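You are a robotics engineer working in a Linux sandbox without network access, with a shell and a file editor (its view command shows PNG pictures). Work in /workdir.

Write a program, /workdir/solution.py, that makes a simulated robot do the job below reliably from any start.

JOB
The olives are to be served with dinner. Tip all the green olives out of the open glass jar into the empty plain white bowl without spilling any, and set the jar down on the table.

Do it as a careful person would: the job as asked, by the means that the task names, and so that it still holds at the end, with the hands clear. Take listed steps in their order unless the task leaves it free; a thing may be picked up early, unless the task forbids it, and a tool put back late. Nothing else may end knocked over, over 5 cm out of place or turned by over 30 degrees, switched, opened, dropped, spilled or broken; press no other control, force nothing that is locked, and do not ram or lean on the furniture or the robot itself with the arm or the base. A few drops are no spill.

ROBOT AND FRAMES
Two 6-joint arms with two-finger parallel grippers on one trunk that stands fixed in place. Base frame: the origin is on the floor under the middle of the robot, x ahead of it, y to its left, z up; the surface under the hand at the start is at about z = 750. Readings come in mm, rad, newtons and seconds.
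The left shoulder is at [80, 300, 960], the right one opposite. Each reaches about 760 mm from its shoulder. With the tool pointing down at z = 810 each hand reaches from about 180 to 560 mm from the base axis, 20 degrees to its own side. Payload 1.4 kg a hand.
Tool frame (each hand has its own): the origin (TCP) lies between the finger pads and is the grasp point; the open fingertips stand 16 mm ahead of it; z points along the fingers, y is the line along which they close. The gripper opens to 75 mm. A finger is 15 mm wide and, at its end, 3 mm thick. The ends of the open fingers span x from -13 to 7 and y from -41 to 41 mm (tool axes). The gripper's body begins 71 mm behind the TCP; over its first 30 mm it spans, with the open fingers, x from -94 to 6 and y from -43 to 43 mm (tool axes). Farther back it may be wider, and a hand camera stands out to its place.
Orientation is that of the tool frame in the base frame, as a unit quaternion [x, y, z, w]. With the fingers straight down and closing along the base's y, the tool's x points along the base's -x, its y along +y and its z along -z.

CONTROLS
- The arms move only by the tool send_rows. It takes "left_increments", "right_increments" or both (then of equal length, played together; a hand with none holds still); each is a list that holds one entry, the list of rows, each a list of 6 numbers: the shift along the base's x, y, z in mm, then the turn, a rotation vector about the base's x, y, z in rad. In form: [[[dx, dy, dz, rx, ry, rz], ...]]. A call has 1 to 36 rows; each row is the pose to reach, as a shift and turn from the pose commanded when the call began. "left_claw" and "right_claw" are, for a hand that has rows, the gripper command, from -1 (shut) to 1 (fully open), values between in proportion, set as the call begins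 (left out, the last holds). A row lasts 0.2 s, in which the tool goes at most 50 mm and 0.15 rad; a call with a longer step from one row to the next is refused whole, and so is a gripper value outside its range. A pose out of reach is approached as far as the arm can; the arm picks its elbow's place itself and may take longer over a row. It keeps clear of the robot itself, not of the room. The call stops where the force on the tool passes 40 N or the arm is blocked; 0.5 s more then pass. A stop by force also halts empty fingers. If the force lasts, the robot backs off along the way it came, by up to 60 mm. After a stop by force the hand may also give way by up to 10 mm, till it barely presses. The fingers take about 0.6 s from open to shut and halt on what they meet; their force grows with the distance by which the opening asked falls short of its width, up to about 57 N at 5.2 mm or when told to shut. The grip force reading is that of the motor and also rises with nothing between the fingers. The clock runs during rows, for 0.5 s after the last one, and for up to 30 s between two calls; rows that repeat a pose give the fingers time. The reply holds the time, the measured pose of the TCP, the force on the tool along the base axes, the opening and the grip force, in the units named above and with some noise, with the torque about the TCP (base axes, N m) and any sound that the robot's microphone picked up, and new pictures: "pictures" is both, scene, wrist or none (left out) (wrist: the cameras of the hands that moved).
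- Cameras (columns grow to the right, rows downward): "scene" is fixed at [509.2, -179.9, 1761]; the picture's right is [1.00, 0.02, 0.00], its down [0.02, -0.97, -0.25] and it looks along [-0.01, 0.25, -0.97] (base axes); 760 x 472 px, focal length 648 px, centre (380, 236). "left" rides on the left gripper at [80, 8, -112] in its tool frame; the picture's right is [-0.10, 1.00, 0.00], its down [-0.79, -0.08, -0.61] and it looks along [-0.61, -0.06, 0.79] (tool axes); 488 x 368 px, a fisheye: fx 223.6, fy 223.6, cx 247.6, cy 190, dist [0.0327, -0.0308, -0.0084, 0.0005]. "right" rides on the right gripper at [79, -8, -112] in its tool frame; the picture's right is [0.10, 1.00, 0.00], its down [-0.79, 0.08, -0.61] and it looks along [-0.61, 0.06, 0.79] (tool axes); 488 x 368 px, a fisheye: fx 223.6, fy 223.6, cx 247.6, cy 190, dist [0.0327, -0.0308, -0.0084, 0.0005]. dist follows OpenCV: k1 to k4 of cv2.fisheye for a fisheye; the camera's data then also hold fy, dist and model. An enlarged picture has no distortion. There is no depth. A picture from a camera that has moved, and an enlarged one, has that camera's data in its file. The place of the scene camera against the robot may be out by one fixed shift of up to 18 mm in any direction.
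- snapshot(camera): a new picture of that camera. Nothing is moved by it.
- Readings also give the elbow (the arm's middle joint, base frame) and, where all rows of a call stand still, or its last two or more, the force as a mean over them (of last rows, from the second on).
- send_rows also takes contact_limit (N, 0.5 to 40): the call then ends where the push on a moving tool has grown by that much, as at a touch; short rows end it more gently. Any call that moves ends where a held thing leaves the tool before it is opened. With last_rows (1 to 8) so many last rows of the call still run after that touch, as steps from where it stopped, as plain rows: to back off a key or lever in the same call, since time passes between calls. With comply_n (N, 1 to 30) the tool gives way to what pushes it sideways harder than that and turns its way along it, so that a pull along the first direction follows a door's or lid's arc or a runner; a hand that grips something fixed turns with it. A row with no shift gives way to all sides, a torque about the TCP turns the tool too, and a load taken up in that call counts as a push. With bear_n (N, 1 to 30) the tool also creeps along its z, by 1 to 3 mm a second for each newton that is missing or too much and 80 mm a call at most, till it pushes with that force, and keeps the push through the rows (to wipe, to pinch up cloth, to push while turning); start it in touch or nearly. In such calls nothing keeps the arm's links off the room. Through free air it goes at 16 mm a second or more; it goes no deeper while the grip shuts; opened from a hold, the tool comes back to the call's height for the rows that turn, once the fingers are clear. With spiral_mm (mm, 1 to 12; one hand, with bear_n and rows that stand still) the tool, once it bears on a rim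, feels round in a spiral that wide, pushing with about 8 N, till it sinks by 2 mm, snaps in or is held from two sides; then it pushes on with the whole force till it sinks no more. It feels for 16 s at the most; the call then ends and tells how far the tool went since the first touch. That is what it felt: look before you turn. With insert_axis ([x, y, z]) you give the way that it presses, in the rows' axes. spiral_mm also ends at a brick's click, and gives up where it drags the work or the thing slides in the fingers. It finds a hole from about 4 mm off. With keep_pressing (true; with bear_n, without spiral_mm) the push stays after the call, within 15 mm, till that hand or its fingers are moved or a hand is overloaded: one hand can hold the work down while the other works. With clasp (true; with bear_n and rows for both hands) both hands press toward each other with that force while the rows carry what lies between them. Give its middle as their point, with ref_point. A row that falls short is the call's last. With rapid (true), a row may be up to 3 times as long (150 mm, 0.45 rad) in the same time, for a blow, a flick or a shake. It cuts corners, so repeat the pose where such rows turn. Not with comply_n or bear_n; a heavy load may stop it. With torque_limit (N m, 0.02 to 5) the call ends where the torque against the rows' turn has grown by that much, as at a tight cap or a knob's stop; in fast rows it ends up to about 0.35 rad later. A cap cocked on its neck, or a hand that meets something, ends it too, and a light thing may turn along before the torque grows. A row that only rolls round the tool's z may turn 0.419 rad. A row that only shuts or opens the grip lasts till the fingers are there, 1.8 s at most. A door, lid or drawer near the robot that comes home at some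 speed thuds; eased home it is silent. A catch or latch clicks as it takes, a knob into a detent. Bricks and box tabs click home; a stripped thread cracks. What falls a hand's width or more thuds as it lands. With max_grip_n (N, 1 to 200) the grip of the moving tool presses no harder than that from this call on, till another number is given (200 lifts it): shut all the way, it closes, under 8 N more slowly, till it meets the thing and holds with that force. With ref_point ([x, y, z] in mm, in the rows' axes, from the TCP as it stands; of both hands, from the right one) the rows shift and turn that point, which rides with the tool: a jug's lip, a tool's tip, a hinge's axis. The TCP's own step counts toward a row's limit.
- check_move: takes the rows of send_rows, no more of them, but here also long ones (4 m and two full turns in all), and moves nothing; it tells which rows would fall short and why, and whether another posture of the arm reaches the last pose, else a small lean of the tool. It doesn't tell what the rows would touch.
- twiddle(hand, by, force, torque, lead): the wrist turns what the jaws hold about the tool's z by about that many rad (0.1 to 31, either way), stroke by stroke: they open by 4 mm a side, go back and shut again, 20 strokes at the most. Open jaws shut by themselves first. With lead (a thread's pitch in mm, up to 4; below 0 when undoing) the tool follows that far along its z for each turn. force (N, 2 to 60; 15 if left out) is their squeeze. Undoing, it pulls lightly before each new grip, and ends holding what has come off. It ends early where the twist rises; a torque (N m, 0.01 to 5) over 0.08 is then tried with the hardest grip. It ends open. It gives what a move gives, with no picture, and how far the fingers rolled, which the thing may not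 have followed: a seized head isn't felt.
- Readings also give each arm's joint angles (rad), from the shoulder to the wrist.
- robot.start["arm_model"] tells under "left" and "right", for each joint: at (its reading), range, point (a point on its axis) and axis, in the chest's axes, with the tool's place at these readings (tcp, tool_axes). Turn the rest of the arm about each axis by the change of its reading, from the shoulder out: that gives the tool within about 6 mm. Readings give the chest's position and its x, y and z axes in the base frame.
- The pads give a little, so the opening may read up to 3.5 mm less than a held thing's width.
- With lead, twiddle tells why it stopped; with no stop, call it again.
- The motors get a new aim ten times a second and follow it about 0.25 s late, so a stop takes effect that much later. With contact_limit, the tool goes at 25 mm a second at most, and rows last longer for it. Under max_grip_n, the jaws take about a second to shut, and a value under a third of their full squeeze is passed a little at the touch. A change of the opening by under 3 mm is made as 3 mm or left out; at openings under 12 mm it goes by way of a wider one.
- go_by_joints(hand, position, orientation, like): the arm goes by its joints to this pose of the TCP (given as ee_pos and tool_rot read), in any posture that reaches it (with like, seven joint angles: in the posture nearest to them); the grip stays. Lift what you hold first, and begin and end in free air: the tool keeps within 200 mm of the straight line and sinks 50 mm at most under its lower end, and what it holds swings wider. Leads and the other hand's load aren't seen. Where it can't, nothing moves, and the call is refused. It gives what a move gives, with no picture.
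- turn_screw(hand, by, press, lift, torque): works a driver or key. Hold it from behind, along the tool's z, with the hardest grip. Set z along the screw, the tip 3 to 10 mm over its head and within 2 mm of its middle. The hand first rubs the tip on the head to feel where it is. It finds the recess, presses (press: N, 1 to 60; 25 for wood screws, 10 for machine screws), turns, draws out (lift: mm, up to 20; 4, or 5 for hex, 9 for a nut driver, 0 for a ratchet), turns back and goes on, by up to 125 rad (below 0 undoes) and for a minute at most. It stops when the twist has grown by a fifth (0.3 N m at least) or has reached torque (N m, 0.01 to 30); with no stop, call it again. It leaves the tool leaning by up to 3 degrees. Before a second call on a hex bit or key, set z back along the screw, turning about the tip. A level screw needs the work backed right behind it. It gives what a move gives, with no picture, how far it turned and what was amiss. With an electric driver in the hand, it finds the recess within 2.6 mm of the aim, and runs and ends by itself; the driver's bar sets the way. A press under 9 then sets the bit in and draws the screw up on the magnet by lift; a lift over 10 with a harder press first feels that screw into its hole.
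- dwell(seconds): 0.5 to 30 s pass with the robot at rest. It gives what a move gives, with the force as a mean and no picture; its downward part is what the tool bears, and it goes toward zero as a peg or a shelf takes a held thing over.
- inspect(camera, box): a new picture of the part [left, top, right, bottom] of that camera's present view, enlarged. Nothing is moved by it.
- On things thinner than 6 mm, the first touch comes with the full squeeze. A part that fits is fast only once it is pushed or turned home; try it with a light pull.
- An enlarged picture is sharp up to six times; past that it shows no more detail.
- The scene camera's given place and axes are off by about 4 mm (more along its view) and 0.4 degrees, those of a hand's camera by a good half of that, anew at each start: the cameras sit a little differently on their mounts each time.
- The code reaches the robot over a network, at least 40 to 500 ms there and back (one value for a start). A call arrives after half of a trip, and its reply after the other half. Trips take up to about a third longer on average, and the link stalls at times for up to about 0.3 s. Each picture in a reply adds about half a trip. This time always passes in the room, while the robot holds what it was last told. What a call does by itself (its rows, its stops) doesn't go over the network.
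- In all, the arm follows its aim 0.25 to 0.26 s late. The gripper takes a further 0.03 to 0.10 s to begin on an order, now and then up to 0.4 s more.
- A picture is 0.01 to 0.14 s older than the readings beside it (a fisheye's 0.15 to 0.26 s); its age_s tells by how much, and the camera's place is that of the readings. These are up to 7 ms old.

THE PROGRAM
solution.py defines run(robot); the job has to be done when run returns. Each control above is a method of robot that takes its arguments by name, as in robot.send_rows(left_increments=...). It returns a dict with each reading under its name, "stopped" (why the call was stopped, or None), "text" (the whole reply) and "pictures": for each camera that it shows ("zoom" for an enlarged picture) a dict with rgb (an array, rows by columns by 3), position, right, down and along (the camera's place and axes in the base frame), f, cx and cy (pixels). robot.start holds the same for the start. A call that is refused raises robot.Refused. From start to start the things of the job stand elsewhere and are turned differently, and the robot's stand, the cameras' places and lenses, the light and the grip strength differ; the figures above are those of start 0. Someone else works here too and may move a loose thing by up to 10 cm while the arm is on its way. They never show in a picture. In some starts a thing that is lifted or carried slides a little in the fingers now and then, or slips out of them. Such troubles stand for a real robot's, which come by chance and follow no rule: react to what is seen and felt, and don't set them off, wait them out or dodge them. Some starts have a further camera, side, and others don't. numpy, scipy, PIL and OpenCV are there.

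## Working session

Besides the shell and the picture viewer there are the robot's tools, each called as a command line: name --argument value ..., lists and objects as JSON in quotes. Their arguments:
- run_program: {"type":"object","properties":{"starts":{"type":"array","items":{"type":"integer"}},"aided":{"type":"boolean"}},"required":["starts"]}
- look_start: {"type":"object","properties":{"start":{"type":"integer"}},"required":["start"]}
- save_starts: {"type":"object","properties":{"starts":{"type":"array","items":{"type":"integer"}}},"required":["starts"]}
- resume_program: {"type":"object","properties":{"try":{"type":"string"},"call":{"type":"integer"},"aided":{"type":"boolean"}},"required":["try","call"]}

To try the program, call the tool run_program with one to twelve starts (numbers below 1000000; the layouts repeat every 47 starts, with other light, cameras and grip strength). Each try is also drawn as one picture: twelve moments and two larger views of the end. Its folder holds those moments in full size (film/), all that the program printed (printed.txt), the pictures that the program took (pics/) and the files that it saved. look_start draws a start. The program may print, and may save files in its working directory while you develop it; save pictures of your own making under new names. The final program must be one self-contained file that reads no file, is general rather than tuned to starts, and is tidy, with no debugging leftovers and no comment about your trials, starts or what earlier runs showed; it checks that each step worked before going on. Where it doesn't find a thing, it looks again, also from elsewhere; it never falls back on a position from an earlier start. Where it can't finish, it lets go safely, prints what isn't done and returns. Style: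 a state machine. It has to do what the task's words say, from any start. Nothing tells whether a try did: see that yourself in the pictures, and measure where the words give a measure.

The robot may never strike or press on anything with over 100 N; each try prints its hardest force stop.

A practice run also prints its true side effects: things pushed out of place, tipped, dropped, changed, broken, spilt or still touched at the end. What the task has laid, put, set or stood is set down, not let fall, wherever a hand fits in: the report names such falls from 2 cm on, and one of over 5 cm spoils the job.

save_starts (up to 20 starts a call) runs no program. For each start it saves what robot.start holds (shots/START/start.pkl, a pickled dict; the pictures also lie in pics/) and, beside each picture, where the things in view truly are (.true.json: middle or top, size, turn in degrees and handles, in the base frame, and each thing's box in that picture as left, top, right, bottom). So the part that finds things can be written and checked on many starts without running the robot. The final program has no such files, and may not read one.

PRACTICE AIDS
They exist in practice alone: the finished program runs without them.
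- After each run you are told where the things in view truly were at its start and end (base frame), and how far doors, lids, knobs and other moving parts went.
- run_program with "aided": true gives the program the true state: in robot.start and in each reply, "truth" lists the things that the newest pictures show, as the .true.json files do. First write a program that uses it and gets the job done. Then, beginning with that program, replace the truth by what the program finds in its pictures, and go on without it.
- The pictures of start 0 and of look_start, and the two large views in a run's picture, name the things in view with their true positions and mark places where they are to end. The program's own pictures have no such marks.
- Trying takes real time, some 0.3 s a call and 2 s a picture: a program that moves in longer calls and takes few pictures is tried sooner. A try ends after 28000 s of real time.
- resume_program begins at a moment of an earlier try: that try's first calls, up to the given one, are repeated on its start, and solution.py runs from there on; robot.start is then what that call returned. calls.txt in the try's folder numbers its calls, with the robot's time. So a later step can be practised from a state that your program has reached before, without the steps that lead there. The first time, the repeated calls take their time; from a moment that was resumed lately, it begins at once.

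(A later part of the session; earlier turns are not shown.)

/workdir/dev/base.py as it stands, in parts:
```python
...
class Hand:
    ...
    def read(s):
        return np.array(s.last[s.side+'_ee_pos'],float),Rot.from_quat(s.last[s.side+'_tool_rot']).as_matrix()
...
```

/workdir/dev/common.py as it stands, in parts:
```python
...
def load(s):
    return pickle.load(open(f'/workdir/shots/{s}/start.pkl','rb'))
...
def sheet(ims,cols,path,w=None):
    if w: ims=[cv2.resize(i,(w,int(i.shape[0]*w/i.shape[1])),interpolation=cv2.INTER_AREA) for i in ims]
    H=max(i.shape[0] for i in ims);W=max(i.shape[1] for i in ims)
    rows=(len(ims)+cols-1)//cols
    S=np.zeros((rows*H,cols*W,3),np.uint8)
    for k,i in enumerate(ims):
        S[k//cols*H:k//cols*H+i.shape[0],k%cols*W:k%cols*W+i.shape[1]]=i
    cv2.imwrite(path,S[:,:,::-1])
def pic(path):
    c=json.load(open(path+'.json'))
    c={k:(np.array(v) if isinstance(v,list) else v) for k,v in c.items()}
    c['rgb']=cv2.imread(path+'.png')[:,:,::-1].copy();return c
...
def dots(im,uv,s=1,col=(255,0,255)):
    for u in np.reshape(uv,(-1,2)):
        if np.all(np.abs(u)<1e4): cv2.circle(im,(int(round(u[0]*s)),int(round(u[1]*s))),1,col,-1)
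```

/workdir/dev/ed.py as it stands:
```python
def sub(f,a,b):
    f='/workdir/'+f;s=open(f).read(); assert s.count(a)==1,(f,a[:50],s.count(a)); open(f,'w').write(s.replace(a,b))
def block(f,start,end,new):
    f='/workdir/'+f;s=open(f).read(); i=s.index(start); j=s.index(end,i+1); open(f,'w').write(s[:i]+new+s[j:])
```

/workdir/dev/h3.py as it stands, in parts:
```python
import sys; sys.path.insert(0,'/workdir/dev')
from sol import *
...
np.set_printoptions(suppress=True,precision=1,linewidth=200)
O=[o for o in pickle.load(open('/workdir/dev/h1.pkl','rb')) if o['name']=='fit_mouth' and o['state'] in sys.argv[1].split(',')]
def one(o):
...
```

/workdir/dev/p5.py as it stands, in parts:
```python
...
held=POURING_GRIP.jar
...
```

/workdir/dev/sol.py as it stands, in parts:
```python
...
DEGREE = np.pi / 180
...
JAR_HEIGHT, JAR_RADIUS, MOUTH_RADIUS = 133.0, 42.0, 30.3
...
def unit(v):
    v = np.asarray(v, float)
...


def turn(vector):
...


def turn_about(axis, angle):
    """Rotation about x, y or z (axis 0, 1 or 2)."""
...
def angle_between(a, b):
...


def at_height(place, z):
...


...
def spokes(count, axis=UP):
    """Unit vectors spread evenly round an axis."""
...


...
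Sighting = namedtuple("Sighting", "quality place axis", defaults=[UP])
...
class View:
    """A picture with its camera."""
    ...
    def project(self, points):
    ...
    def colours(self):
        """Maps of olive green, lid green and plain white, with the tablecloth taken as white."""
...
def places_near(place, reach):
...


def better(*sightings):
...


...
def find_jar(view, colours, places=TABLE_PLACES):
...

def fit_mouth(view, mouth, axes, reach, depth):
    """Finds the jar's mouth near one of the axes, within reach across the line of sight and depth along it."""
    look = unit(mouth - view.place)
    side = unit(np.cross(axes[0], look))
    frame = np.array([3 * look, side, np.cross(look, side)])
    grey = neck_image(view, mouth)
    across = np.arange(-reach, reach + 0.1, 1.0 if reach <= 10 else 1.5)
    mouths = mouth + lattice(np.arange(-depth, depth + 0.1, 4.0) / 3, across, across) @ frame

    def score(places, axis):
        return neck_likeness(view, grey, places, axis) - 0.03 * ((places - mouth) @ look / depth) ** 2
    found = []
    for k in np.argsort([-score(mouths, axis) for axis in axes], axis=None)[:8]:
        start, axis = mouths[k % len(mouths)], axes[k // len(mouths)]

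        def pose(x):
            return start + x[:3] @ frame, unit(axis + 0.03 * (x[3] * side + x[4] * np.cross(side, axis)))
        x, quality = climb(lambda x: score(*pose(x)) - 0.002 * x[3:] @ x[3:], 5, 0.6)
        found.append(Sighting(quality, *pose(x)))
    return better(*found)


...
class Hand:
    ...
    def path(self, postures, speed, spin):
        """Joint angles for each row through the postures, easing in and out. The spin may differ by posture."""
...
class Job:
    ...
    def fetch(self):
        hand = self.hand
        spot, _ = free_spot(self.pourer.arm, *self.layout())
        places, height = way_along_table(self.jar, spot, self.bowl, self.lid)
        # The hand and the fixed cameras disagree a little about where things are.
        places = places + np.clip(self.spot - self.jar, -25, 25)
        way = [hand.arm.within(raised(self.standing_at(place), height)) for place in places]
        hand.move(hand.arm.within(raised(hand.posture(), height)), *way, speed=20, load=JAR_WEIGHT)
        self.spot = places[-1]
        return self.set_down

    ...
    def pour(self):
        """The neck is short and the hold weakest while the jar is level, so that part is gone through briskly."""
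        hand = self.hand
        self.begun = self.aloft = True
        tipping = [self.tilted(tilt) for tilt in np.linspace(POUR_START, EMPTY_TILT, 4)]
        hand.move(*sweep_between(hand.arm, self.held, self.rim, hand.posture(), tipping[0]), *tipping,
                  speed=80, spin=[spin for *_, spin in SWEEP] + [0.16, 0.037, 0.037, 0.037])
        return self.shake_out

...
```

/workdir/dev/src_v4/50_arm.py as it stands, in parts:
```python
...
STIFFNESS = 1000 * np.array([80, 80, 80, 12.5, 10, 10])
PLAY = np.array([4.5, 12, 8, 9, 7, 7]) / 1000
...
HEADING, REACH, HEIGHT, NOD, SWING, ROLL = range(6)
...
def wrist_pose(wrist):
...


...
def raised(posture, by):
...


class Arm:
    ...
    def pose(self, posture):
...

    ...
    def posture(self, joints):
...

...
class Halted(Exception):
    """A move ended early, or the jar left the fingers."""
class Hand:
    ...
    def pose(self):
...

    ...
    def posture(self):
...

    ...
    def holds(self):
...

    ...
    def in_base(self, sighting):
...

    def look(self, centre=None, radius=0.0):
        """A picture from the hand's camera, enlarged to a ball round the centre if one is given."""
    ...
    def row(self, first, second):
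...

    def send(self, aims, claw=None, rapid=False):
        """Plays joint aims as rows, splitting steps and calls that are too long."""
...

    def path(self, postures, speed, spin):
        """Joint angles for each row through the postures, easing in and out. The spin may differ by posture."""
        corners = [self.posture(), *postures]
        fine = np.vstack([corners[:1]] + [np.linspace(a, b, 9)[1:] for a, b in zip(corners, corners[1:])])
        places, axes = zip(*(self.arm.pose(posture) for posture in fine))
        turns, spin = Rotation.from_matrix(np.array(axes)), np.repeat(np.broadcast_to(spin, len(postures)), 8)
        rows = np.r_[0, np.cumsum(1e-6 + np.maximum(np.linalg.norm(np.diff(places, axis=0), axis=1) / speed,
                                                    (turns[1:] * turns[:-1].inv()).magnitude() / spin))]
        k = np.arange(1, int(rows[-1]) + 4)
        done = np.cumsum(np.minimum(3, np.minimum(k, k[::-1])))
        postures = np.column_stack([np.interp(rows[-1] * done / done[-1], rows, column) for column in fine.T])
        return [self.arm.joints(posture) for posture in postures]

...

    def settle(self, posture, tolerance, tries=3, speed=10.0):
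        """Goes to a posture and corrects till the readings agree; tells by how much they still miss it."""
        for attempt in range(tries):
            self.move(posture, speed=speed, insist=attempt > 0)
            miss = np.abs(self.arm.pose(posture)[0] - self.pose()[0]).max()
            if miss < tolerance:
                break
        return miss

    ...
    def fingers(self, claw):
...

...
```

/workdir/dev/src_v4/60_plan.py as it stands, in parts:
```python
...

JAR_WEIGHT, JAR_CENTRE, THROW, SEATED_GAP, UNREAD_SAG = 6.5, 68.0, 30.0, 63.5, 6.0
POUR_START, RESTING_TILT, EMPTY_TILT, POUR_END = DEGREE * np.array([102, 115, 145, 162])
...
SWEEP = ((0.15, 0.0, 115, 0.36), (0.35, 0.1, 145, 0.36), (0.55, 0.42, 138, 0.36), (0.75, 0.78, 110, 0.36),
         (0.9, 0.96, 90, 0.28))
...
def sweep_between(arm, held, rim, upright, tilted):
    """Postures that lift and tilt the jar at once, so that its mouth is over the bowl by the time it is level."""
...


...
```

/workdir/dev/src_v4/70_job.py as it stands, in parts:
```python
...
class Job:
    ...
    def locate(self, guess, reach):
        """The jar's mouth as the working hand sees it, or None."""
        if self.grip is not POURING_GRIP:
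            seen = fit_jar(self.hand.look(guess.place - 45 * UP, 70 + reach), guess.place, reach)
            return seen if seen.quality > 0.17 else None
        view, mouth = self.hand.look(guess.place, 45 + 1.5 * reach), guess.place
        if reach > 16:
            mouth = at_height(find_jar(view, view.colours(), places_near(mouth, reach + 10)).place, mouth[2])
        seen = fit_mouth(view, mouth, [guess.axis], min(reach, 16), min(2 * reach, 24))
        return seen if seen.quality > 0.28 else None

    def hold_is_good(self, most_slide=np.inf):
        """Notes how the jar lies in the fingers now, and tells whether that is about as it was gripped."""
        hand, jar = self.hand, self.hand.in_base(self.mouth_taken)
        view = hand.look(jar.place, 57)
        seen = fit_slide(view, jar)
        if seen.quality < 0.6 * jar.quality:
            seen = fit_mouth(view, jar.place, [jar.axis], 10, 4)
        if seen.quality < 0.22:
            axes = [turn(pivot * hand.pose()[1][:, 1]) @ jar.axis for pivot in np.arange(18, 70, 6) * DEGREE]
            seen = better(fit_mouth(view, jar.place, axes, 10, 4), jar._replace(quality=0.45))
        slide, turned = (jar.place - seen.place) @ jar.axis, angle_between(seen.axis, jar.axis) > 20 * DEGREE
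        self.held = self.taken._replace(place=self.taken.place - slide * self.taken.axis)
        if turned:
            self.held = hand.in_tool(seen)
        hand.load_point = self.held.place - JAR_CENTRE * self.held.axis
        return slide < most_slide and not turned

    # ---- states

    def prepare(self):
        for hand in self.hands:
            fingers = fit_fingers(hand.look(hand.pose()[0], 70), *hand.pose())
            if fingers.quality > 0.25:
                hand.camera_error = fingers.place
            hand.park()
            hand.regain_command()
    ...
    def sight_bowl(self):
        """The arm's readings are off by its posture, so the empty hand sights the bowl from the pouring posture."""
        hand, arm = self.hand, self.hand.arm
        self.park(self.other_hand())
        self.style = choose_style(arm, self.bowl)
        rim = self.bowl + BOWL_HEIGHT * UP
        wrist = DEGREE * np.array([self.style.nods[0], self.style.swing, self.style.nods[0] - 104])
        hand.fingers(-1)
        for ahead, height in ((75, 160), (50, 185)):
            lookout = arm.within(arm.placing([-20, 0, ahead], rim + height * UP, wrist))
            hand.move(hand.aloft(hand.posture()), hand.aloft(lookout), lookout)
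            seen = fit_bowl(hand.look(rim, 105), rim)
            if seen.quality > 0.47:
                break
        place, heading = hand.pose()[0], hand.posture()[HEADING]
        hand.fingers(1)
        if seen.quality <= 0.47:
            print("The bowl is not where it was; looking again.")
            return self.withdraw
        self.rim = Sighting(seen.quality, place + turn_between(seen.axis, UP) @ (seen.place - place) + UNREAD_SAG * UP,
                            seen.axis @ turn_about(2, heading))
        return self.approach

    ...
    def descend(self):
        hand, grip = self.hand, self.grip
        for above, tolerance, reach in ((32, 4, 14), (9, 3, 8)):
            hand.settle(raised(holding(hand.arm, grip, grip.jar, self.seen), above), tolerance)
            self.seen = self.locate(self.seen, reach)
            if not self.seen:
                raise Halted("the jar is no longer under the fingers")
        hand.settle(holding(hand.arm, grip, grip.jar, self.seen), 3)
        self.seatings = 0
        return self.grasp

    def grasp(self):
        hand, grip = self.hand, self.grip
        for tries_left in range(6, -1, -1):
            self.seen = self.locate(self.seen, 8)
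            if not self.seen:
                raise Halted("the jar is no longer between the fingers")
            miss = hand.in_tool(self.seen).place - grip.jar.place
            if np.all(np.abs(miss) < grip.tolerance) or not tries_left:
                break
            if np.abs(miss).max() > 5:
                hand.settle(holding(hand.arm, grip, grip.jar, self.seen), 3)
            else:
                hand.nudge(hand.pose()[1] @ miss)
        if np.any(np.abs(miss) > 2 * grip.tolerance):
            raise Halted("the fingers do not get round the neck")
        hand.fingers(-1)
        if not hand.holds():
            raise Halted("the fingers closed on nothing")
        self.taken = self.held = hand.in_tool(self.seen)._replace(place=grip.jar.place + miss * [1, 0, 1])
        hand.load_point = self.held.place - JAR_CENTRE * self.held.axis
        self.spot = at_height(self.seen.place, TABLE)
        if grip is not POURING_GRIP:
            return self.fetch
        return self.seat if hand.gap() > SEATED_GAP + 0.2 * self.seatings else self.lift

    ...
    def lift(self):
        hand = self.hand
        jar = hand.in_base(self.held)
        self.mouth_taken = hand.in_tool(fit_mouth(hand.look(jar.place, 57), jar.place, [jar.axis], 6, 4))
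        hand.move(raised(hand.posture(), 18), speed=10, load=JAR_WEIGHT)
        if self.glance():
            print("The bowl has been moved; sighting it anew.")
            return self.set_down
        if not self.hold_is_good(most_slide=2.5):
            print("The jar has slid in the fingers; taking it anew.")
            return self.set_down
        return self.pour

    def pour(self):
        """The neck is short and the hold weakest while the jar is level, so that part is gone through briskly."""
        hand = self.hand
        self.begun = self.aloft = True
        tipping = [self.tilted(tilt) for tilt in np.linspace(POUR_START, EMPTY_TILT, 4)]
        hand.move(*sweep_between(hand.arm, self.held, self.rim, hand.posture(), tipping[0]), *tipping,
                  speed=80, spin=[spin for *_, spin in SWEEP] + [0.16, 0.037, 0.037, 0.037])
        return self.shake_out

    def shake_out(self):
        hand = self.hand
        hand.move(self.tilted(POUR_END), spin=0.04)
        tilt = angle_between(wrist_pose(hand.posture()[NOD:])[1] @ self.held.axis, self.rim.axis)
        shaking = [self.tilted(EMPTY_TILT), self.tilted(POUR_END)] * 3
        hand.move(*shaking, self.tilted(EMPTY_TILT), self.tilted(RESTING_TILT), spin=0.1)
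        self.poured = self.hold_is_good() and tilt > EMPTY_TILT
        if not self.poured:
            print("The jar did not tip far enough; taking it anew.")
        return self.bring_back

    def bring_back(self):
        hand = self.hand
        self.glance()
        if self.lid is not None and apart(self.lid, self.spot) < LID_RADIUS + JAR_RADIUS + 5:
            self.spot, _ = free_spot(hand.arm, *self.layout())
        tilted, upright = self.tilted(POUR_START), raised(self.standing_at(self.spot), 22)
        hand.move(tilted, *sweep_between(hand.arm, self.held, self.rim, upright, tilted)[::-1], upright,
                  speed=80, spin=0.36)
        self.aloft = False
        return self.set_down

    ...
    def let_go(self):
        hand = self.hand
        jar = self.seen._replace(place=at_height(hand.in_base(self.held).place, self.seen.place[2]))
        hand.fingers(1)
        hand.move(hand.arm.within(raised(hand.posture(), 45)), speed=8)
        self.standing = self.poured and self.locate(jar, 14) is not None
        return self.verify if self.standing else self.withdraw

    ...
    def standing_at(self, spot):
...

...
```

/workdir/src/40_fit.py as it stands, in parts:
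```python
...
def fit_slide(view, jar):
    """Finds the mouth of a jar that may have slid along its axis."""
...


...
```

View /workdir/view/a.png

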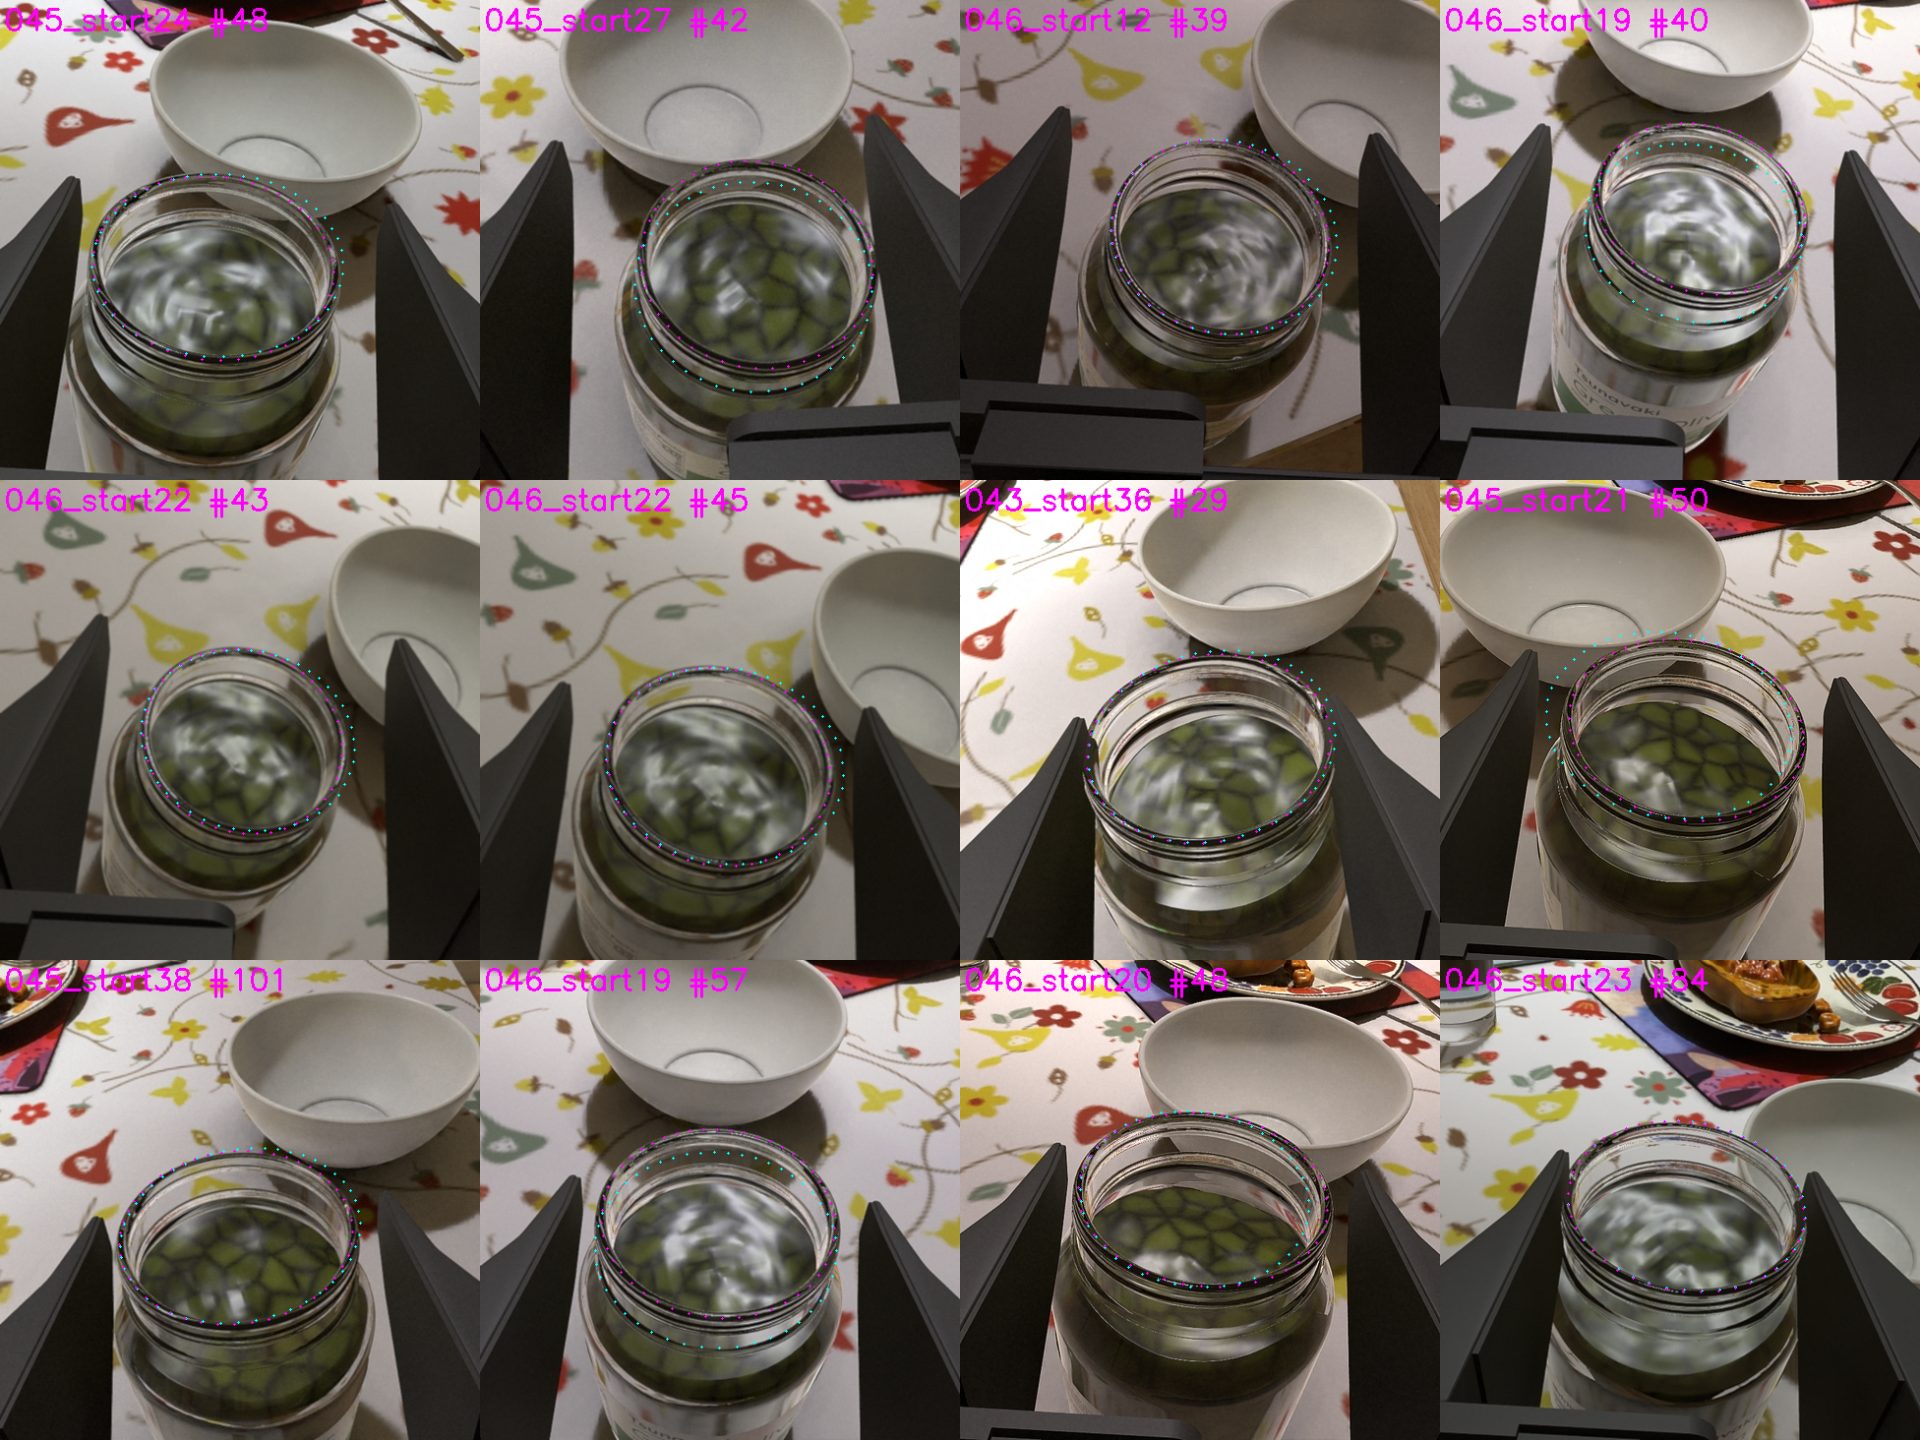

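```bash
cd /workdir; cat > dev/h5.py <<'E'
import sys; sys.path.insert(0,'/workdir/dev')
from sol import *
from common import pic,dots,sheet
import pickle,time
np.set_printoptions(suppress=True,precision=1,linewidth=200)
ALL=pickle.load(open('/workdir/dev/h1.pkl','rb'))
def one(o):
    c=pic(o['file']);v=View(c);v.place=np.array(o['eye']);R=np.array(o['pose'][1])
    g=np.array(o['a'][0]);axes=np.array(o['a'][1])
    if o['state']!='grasp' and len(axes)==1: axes=[turn(p*R[:,1])@axes[0] for p in np.arange(-12,70,6)*DEGREE]
    m=fit_mouth(v,g,axes,*o['a'][2:])
    im=c['rgb'].copy();dots(im,v.project(m.place+MOUTH_RADIUS*spokes(48,m.axis)))
    cv2.putText(im,f"{o['run']} #{o['n']} {m.quality:.2f}",(4,30),0,1,(255,0,255),2)
    return m.quality,(m.place-o['pl'])@R,np.cross(np.array(o['a'][1][0]),m.axis)@R/DEGREE,(m.place-g)@R,im
from multiprocessing import Pool
with Pool(2) as p:
    O=[o for o in ALL if o['name']=='fit_mouth' and o['state']=='grasp' and o['q']>0.72]
    R=p.map(one,O);D=np.array([r[1] for r in R]);print('median diff',np.median(D,0),'mad',np.median(abs(D-np.median(D,0)),0))
    O=[o for o in ALL if o['name']=='fit_mouth' and o['state'] in('shake_out','set_down')]
    R=p.map(one,O)
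for o,r in zip(O,R): print(f"{o['run']:12s}#{o['n']:3d} {o['state']:10s} n{len(o['a'][1])} old {o['q']:.2f} new {r[0]:.2f} turn {r[2]} shift {r[3]}",o['truth'])
k=np.argsort([r[0] for r in R])[:12];sheet([R[i][4] for i in k],4,'/workdir/view/a.png',450)
E
OMP_NUM_THREADS=1 python3 dev/h5.py
```

```text
median diff [-0.5  0.   0.6] mad [0.4 0.1 0.6]
043_start11 # 28 shake_out  n1 old 0.30 new 0.50 turn [-0.7 -0.8 -2.4] shift [-0.9 -0.  -0.2] ([611.0, -105.0, 918.0], 113)
043_start2  # 58 shake_out  n1 old 0.36 new 0.47 turn [-0.1  0.7 -0.3] shift [-1.4  1.9  4.5] ([517.0, -117.0, 913.0], 109)
043_start2  # 61 set_down   n1 old 0.38 new 0.65 turn [-1.6  6.  -4.3] shift [-1.8 -0.1  0.1] ([489.0, 92.0, 838.0], 4)
043_start3  # 34 shake_out  n1 old 0.35 new 0.48 turn [0.3 0.9 1.2] shift [-1.4 -1.3  2.9] ([576.0, -138.0, 922.0], 114)
043_start30 # 30 shake_out  n1 old 0.35 new 0.48 turn [-0.7  8.5 -2. ] shift [ 4.5 -0.2 -0.3] ([677.0, -169.0, 919.0], 114)
043_start36 # 36 shake_out  n1 old 0.34 new 0.50 turn [0.6 4.  1. ] shift [-1.3 -1.4  1.8] ([466.0, -114.0, 918.0], 111)
043_start36 # 39 set_down   n1 old 0.51 new 0.54 turn [1.  2.3 2.9] shift [-2.5  0.1  1. ] ([424.0, 136.0, 838.0], 4)
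043_start43 # 85 shake_out  n1 old 0.54 new 0.63 turn [ 0.4 -4.3  2. ] shift [1.9 1.4 0.5] ([627.0, -208.0, 927.0], 117)
045_start1  # 99 set_down   n1 old 0.38 new 0.48 turn [-0.5 -1.8 -2.5] shift [-2.7  0.5  3.5] ([485.0, -26.0, 817.0], 1)
045_start14 # 65 shake_out  n1 old 0.44 new 0.59 turn [-0.6 -0.7 -2.4] shift [ 1.7  0.2 -0.4] ([567.0, -129.0, 921.0], 114)
045_start21 # 72 set_down   n1 old 0.38 new 0.56 turn [ 0.6 -0.2  2.4] shift [ 0.2 -0.2 -0.1] ([463.0, 16.0, 834.0], 1)
045_start27 # 68 shake_out  n1 old 0.34 new 0.44 turn [-0.9 -0.1 -2.6] shift [0.5 1.3 0.6] ([660.0, -23.0, 924.0], 112)
045_start27 # 72 set_down   n1 old 0.47 new 0.55 turn [-0.4  0.5 -1.1] shift [ 0.5  0.6 -0.1] ([569.0, 152.0, 840.0], 1)
045_start4  # 53 shake_out  n1 old 0.34 new 0.53 turn [-0.4  5.5 -1.9] shift [-0.8  0.4  0.6] ([599.0, -173.0, 919.0], 113)
045_start45 # 86 shake_out  n1 old 0.23 new 0.37 turn [-1.  18.8 -0.3] shift [ 2.6  0.9 -2.4] ([753.0, 61.0, 923.0], 110)
045_start45 # 90 set_down   n1 old 0.38 new 0.66 turn [-1.   2.9 -2.8] shift [1.4 4.7 0.8] ([453.0, 11.0, 832.0], 19)
046_start19 # 68 set_down   n1 old 0.54 new 0.60 turn [-0.9 -0.9 -5.6] shift [-2.9  0.7  2.3] ([483.0, -1.0, 841.0], 1)
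046_start19 #103 shake_out  n1 old 0.45 new 0.48 turn [-0.  -0.5 -0. ] shift [6.  2.5 5.4] ([713.0, -67.0, 920.0], 117)
046_start20 # 66 shake_out  n1 old 0.49 new 0.67 turn [-0.9  5.5 -3.2] shift [ 2.4 -0.1  1.1] ([660.0, -78.0, 919.0], 112)
046_start22 # 58 shake_out  n1 old 0.28 new 0.47 turn [0.6 2.1 2.3] shift [0.1 1.4 3. ] ([575.0, -73.0, 920.0], 117)
046_start23 # 92 shake_out  n1 old 0.35 new 0.51 turn [-0.8 10.6 -3.3] shift [-1.5  0.9  1.3] ([596.0, -125.0, 925.0], 112)
046_start26 # 79 shake_out  n1 old 0.29 new 0.53 turn [-0.1 13.1 -0. ] shift [ 2.4  1.3 -1.4] ([642.0, -269.0, 915.0], 111)
046_start6  #121 shake_out  n1 old 0.33 new 0.50 turn [-0.   5.4 -0.3] shift [ 1.4  0.8 -0.6] ([710.0, -229.0, 924.0], 115)
046_start9  # 55 shake_out  n1 old 0.34 new 0.49 turn [-0.4  2.  -1.5] shift [0.1 0.4 2.7] ([584.0, -65.0, 919.0], 114)
047_start1  # 92 shake_out  n1 old 0.43 new 0.59 turn [-0.5 11.8 -1.5] shift [-0.   1.8  1.2] ([719.0, -76.0, 920.0], 112)
047_start1  #102 set_down   n1 old 0.34 new 0.58 turn [-0.1 10.8  0.3] shift [-1.1  1.1  1.4] ([524.0, -16.0, 864.0], 8)
047_start24 # 89 shake_out  n1 old 0.36 new 0.52 turn [-0.8  1.8 -2.6] shift [0.9 1.  0.4] ([677.0, -140.0, 919.0], 112)
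```

View /workdir/view/a.png

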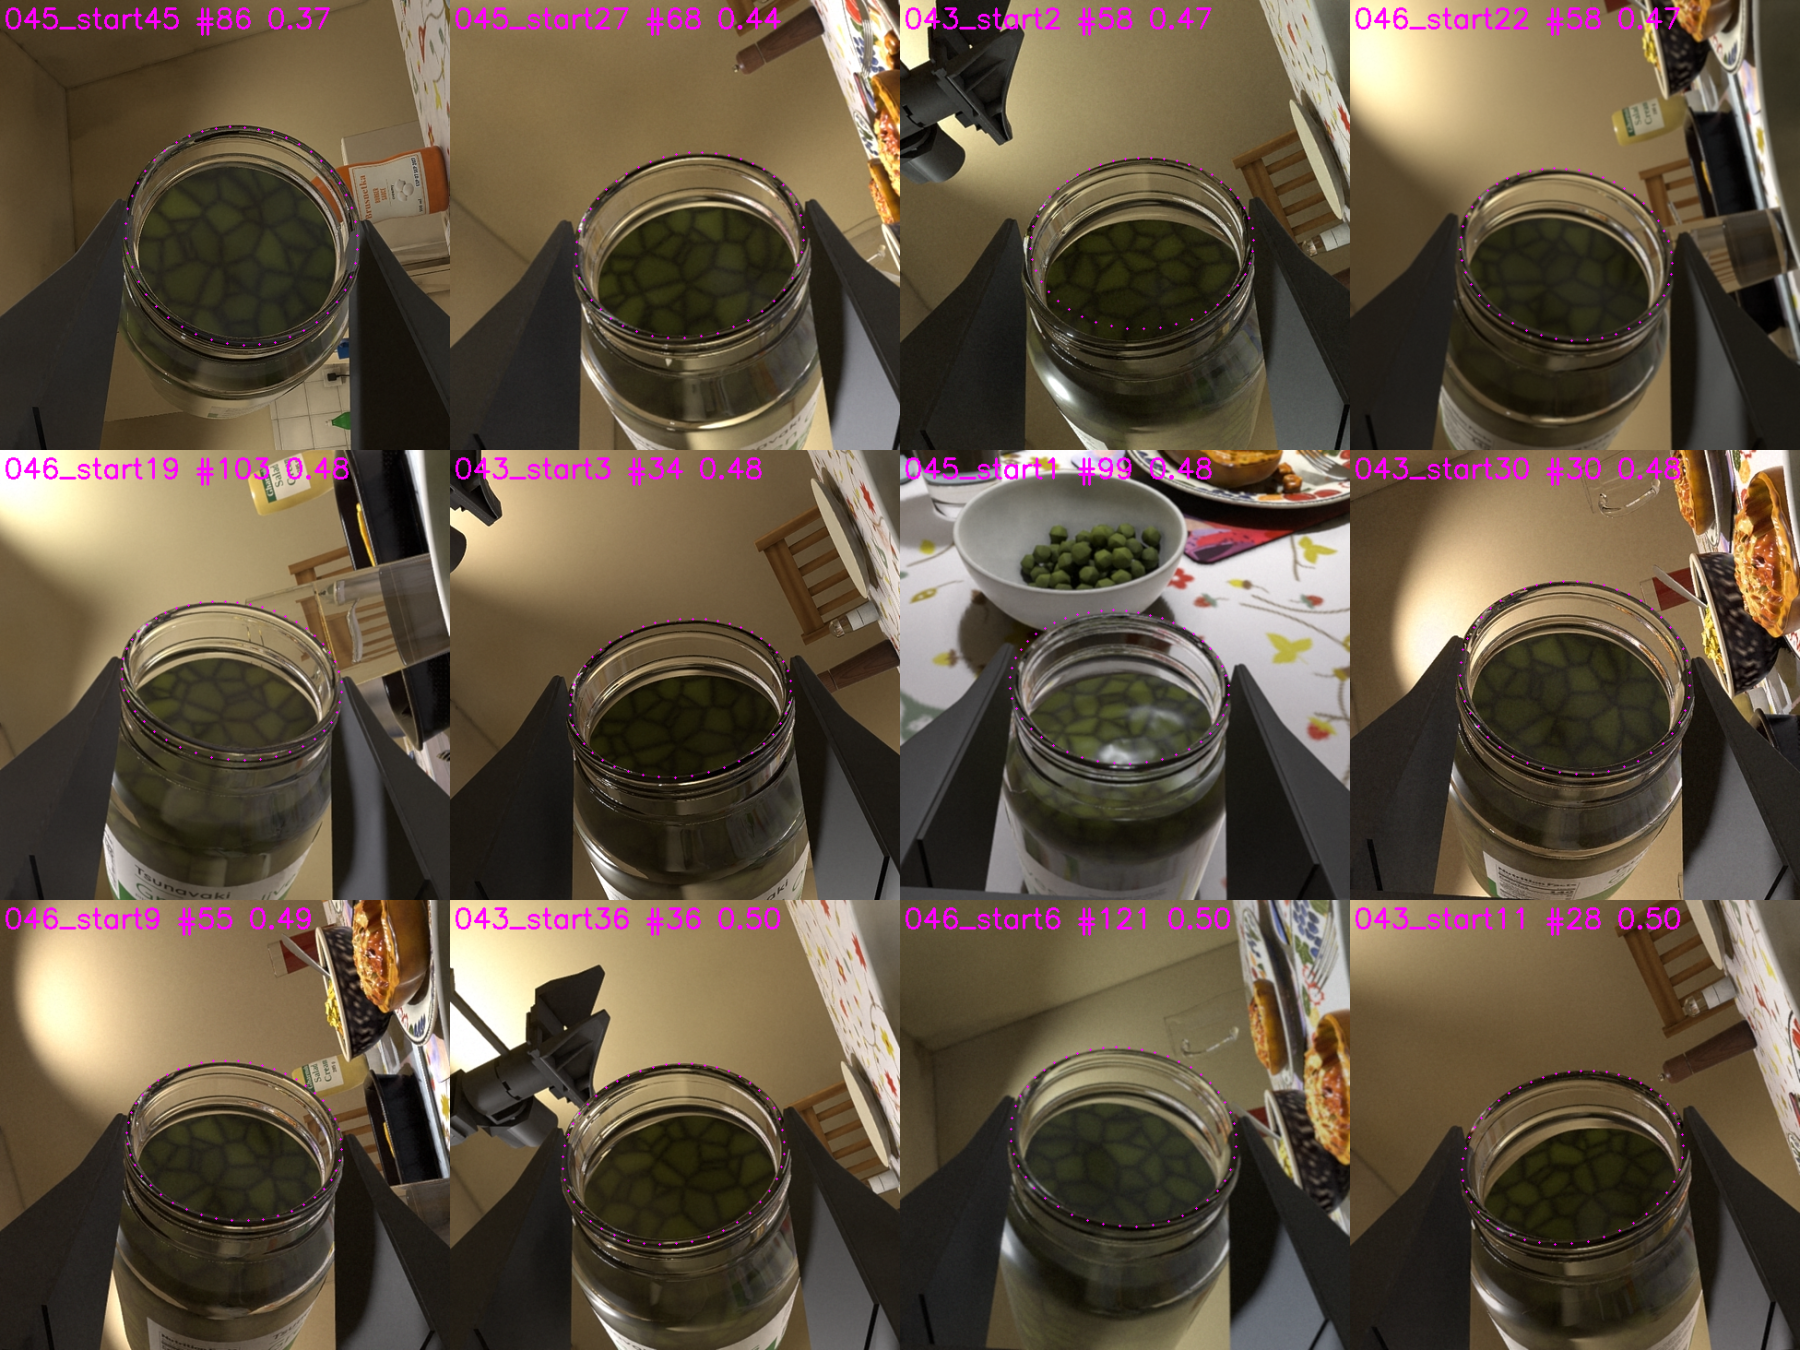

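```bash
cd /workdir; python3 - <<'E'
import glob,re
for d in sorted(glob.glob('runs/04[56]_*')):
    L=open(d+'/log.txt').read().splitlines()
    for i,l in enumerate(L):
        if l.startswith('== pour'):
            st=re.search(r'swing=(-?\d+), nods=\((-?\d+)',l)
            mv=[x for x in L[i:i+12] if ' move ' in x][:3]
            pre=[x for x in L[:i] if ' move ' in x][-1]
            aim=[x for x in L[i:i+12] if 'AIM' in x][:2]
            f=lambda x:' '.join(re.search(r'err \[([^]]*)\]',x)[1].split())+' W'+re.search(r' W (\S+)',x)[1]
            print(d[5:],st[1],st[2],'W0',re.search(r' W (\S+)',pre)[1],'|',' | '.join(map(f,mv)),'| aim',' '.join(re.search(r'up\) \[([^]]*)\]',aim[0])[1].split()) if aim else '',[re.search(r'true (\d+) ',a)[1] for a in aim])
E
```

```text
045_start1 -58 0 W0 6.8 | 2.3 4.4 20.4 W4.6 | -1.1 -0.4 -3.3 W5.0 | 1.9 -0.6 11.7 W3.7 | aim 9.8 -8.8 4.2 ['144', '157']
045_start14 -80 20 W0 6.9 | 1.5 0.9 9.4 W4.3 | -0.8 -0.3 -2.3 W4.9 | -0.2 0.2 3.5 W4.1 | aim 2.5 -3.8 6. ['147', '161']
045_start21 -58 0 W0 6.0 | 2.3 2.8 10.5 W4.7 | -0.4 0.3 0.4 W4.7 | 0.4 1.6 8.2 W3.7 | aim 0.8 -4.4 3.1 ['147', '163']
045_start24 -78 0 W0 6.2 | 0.5 -2.9 9.3 W4.6 | -0.6 -0.8 0.4 W4.5 | -0.8 -1. 6.2 W3.5 | aim 4.7 -7. 4. ['143', '158']
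045_start27 -68 0 W0 6.9 | 4.8 -0.5 11.5 W5.1 | 1.1 0.7 3.6 W4.6 | -0.5 -1.6 5.2 W3.8 | aim -2.5 -4.2 2.1 ['144', '161']
045_start38 -78 0 W0 6.5 | 27.2 23. 86.7 W0.0 | aim 97.1 226.3 -170.1 ['90']
045_start4 -80 20 W0 6.4 | 0.5 -1. 6.3 W4.9 | 1.2 1.1 2.9 W4.2 | 0.7 -0.5 1.7 W3.8 | aim 5.4 -5.9 5.5 ['145', '161']
045_start45 15 0 W0 6.8 | 1.6 3.6 25.4 W5.0 | 0.4 0.4 2.8 W4.9 | 1.6 0.2 12. W4.1 | aim 14.4 13.4 -0.7 ['138', '150']
046_start12 -78 0 W0 5.6 | 2.1 0.4 2. W5.2 | 2.1 1.6 2.4 W4.6 | -0.1 -0.3 1.8 W4.2 | aim -2.4 -2.7 0.1 ['145', '162']
046_start15 -80 20 W0 5.9 | 1.1 0. 6.9 W4.2 | -1.9 -0.8 -2.5 W4.8 | 0.3 -0. 4.2 W3.8 | aim 3.4 -7.4 0. ['147', '162']
046_start17 -78 0 W0 6.5 | 1.8 0.8 9. W4.9 | -0.8 -0.5 -1.4 W5.1 | 0.9 0. 4.8 W4.3 | aim 0.4 -7.1 -1.3 ['145', '159']
046_start18 -78 0 W0 6.8 | 33.2 -17.3 61.5 W0.0 | aim 179.8 102.8 -166.6 ['90']
046_start19 -58 0 W0 6.6 | 4. 2.6 15. W4.7 | 0.4 0.2 1.3 W4.6 | 0.8 -0.4 4.4 W4.0 | aim -2.1 -6.8 -2. ['151', '166']
046_start20 -78 0 W0 5.7 | 1.8 0.1 3.7 W5.1 | 0.4 -0.6 3.5 W4.4 | -0.8 0.7 6. W3.4 | aim 4. -16.3 1.2 ['142', '159']
046_start22 -78 0 W0 6.0 | 0.2 0.9 6.4 W4.3 | 0.2 0.3 0.6 W4.1 | -0.3 -0.9 0.3 W4.1 | aim -7.8 -8.9 2.5 ['148', '162']
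046_start23 -78 0 W0 5.9 | 0.3 1.3 5.9 W4.5 | -1.2 0.3 -2.7 W5.2 | 0.1 0. 5.7 W3.9 | aim 2.9 -8.7 4.6 ['143', '158']
046_start26 -78 0 W0 6.6 | 1.3 0.3 5.3 W5.3 | 1.6 0.3 2.5 W4.6 | 1. 0.6 2.4 W4.1 | aim -1.5 -10.2 -2.8 ['142', '156']
046_start6 -78 0 W0 6.2 | -66.1 122. 118.8 W0.0 | 0.8 -1.3 -4. W0.0 | 2.9 -3.4 -0.6 W0.0 | aim -5.5 136.3 -151.2 ['0', '0']
046_start6 -78 0 W0 6.3 | 1.5 0.3 8.9 W4.8 | 0.4 0.8 0.8 W4.7 | 0.7 -0.7 6.1 W3.7 | aim 1.1 -4.2 3.8 ['147', '163']
046_start7 -78 0 W0 6.2 | 1.1 2.1 3.8 W5.4 | -0. 0.4 5.4 W4.2 | -0.2 -1.1 1.1 W4.0 | aim 2.7 -13.1 1.2 ['145', '161']
046_start9 -78 0 W0 7.2 | 1.9 0.4 9. W5.1 | -0.7 -1.4 3.2 W4.4 | -0.4 -0.2 2.9 W3.8 | aim 0.1 -11.1 2.1 ['147', '161']
```

```bash
cd /workdir; python3 - <<'E'
import sys; sys.path.insert(0,'dev')
from ed import *
block('src/50_arm.py','    def path(','    def settle(','''    def path(self, postures, speed, spin, shed):
        """The joint angles and the load shed so far for each row through the postures, easing in and out."""
        corners = [np.r_[self.posture(), 0], *np.column_stack([postures, np.broadcast_to(shed, len(postures))])]
        fine = np.vstack([corners[:1]] + [np.linspace(a, b, 9)[1:] for a, b in zip(corners, corners[1:])])
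        places, axes = zip(*(self.arm.pose(point[:-1]) for point in fine))
        turns = Rotation.from_matrix(np.array(axes))
        speed, spin = (np.repeat(np.broadcast_to(limit, len(postures)), 8) for limit in (speed, spin))
        rows = np.r_[0, np.cumsum(1e-6 + np.maximum(np.linalg.norm(np.diff(places, axis=0), axis=1) / speed,
                                                    (turns[1:] * turns[:-1].inv()).magnitude() / spin))]
        k = np.arange(1, int(rows[-1]) + 4)
        done = np.cumsum(np.minimum(3, np.minimum(k, k[::-1])))
        points = np.column_stack([np.interp(rows[-1] * done / done[-1], rows, column) for column in fine.T])
        return [(self.arm.joints(point[:-1]), point[-1]) for point in points]

    def move(self, *postures, speed=30.0, spin=0.11, load=None, shed=0.0, insist=False):
        """Goes through the postures, after gently taking up or giving off a load if one is named.

        Speed and spin count per row. They, and the load shed on the way, may be given for each posture.
        """
        arm, joints = self.arm, self.joints()
        sag = arm.sag(joints, self.load_point)
        slack = self.aim - joints - self.load * sag
        slack = np.clip(slack, -PLAY * (2.5 if insist else 1), PLAY * (2.5 if insist else 1))
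        low, high = np.minimum(slack, -PLAY), np.maximum(slack, PLAY)
        load = self.load if load is None else load
        aims = [joints + slack + sag * part for part in np.linspace(self.load, load, int(abs(load - self.load)))]
        for after, lost in self.path(postures, speed, spin, shed):
            slack = np.clip(slack + PLAY * (after - joints) / 0.0015, low, high)
            joints, sag, self.load = after, arm.sag(after, self.load_point), load - lost
            aims.append(joints + slack + self.load * sag)
        # At rest friction may carry a part of the load, which keeps the tool near its command.
        resting = joints + self.load * sag - 0.5 * PLAY * np.tanh(sag * STIFFNESS / 30) if load else aims[-1]
        self.send(aims + [aims[-1], resting], rapid=bool(np.max(spin) > 0.15))
        if load:
            if not self.holds():
                self.load = 0.0
                raise Halted("the jar left the fingers")
            sinking = STIFFNESS * arm.sag(joints, np.zeros(3)) @ sag
            self.load = np.clip(self.load + (postures[-1][HEIGHT] - self.pose()[0][2]) / sinking, 1.0, 10.0)

''')
block('src/70_job.py','        view, mouth = self.hand.look(guess.place, 45','    # ---- states','''        view, mouth = self.hand.look(guess.place, 45 + 1.5 * reach), guess.place
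        if reach > 26:
            mouth = at_height(find_jar(view, view.colours(), places_near(mouth, reach + 10)).place, mouth[2])
        rough = fit_mouth(view, mouth, [guess.axis], min(reach, 26), min(2 * reach, 24))
        seen = fit_mouth(view, rough.place, [guess.axis, *unit(guess.axis + 0.1 * spokes(6, guess.axis))], 5, 12)
        return seen if seen.quality > 0.42 else None

    def check_hold(self):
        """Notes how the jar lies in the fingers now; tells how far it has slid and pivoted since it was gripped."""
        hand, jar = self.hand, self.hand.in_base(self.mouth_taken)
        view, hinge = hand.look(jar.place, 57), hand.pose()[1][:, 1]
        seen = fit_slide(view, jar)
        if seen.quality < 0.8 * jar.quality:
            axes = [turn(pivot * hinge) @ jar.axis for pivot in np.arange(-12, 70, 6) * DEGREE]
            pivoted = fit_mouth(view, jar.place, axes, 10, 4)
            seen = better(seen, pivoted._replace(quality=pivoted.quality - 0.05), jar._replace(quality=0.24))
        slide = (jar.place - seen.place) @ jar.axis
        pivot = np.arctan2(np.cross(jar.axis, seen.axis) @ hinge, jar.axis @ seen.axis)
        self.held = Sighting(seen.quality, self.taken.place - slide * self.taken.axis,
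                             turn_about(1, pivot) @ self.taken.axis)
        hand.load_point = self.held.place - JAR_CENTRE * self.held.axis
        return slide, pivot

''')
f='src/70_job.py'
sub(f,'''        hand.fingers(1)
        self.seatings += 1
''','''        hand.fingers(1)
        self.seatings += 1
        self.follow(24)
''')
sub(f,'''            self.seen = self.locate(self.seen, reach)
            if not self.seen:
                raise Halted("the jar is no longer under the fingers")
''','''            self.follow(reach)
''')
sub(f,'''            self.seen = self.locate(self.seen, 8)
            if not self.seen:
                raise Halted("the jar is no longer between the fingers")
''','''            self.follow(8)
''')
sub(f,'''    def check_hold(''','''    def follow(self, reach):
        self.seen = self.locate(self.seen, reach)
        if not self.seen:
            raise Halted("the jar is no longer in front of the fingers")

    def check_hold(''')
sub(f,'''        if not self.hold_is_good(most_slide=2.5):
''','''        slide, pivot = self.check_hold()
        if slide > 2.5 or abs(pivot) > 12 * DEGREE:
''')
sub(f,'''                  speed=80, spin=[spin for *_, spin in SWEEP] + [0.16, 0.037, 0.037, 0.037])
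''','''                  speed=80, spin=[spin for *_, spin in SWEEP] + [0.16, 0.037, 0.037, 0.037],
                  shed=np.r_[np.zeros(len(SWEEP) + 1), 0.2, 0.65, 1] * np.clip(hand.load - EMPTY_WEIGHT, 0, 2))
''')
sub(f,'''        tilt = angle_between(wrist_pose(hand.posture()[NOD:])[1] @ self.held.axis, self.rim.axis)
''','''        upturned = wrist_pose(hand.posture()[NOD:])[1]
''')
sub(f,'''        self.poured = self.hold_is_good() and tilt > EMPTY_TILT
''','''        self.check_hold()
        self.poured = angle_between(upturned @ self.held.axis, self.rim.axis) > EMPTY_TILT
''')
sub(f,'''raised(self.standing_at(self.spot), 22)
        hand.move(tilted, *sweep_between(hand.arm, self.held, self.rim, upright, tilted)[::-1], upright,
                  speed=80, spin=0.36)
''','''raised(self.standing_at(self.spot), 45)
        sweep = sweep_between(hand.arm, self.held, self.rim, upright, tilted)[::-1]
        hand.move(tilted, *sweep, upright, raised(upright, -23), speed=[80] * (len(sweep) + 2) + [6],
                  spin=[0.36] * (len(sweep) + 1) + [0.15, 0.15])
''')
sub(f,'''            self.hold_is_good()
''','''            self.check_hold()
''')
sub(f,'self.locate(jar, 14) is not None','self.locate(jar, 26) is not None')
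sub('src/60_plan.py','JAR_WEIGHT, JAR_CENTRE, THROW, SEATED_GAP, UNREAD_SAG = 6.5, 68.0, 30.0, 63.5, 6.0','''JAR_WEIGHT, EMPTY_WEIGHT = 6.5, 4.9
JAR_CENTRE = 68.0   # how far the jar's centre of mass lies below its mouth
SEATED_GAP = 63.5   # the most that the gripper reads across the narrow parts of the neck
THROW = 37.0        # how far the olives fly on from the lip
UNREAD_SAG = 6.0    # how far the tilted jar pulls the hand below its readings''')
E
dev/build.sh x11; python3 dev/p5.py | tail -50
```

```text
1284 solution.pyTraceback (most recent call last):
  File "/workdir/dev/p5.py", line 32, in <module>
    path=h.path(sweep_between(h.arm,held,j.rim,up,tip[0])+tip,80,[x[-1] for x in SWEEP]+[.16,.037,.037,.037])+[h.arm.joints(j.tilted(POUR_END))]
         ~~~~~~^^^^^^^^^^^^^^^^^^^^^^^^^^^^^^^^^^^^^^^^^^^^^^^^^^^^^^^^^^^^^^^^^^^^^^^^^^^^^^^^^^^^^^^^^^^^^^
TypeError: Hand.path() missing 1 required positional argument: 'shed'
```

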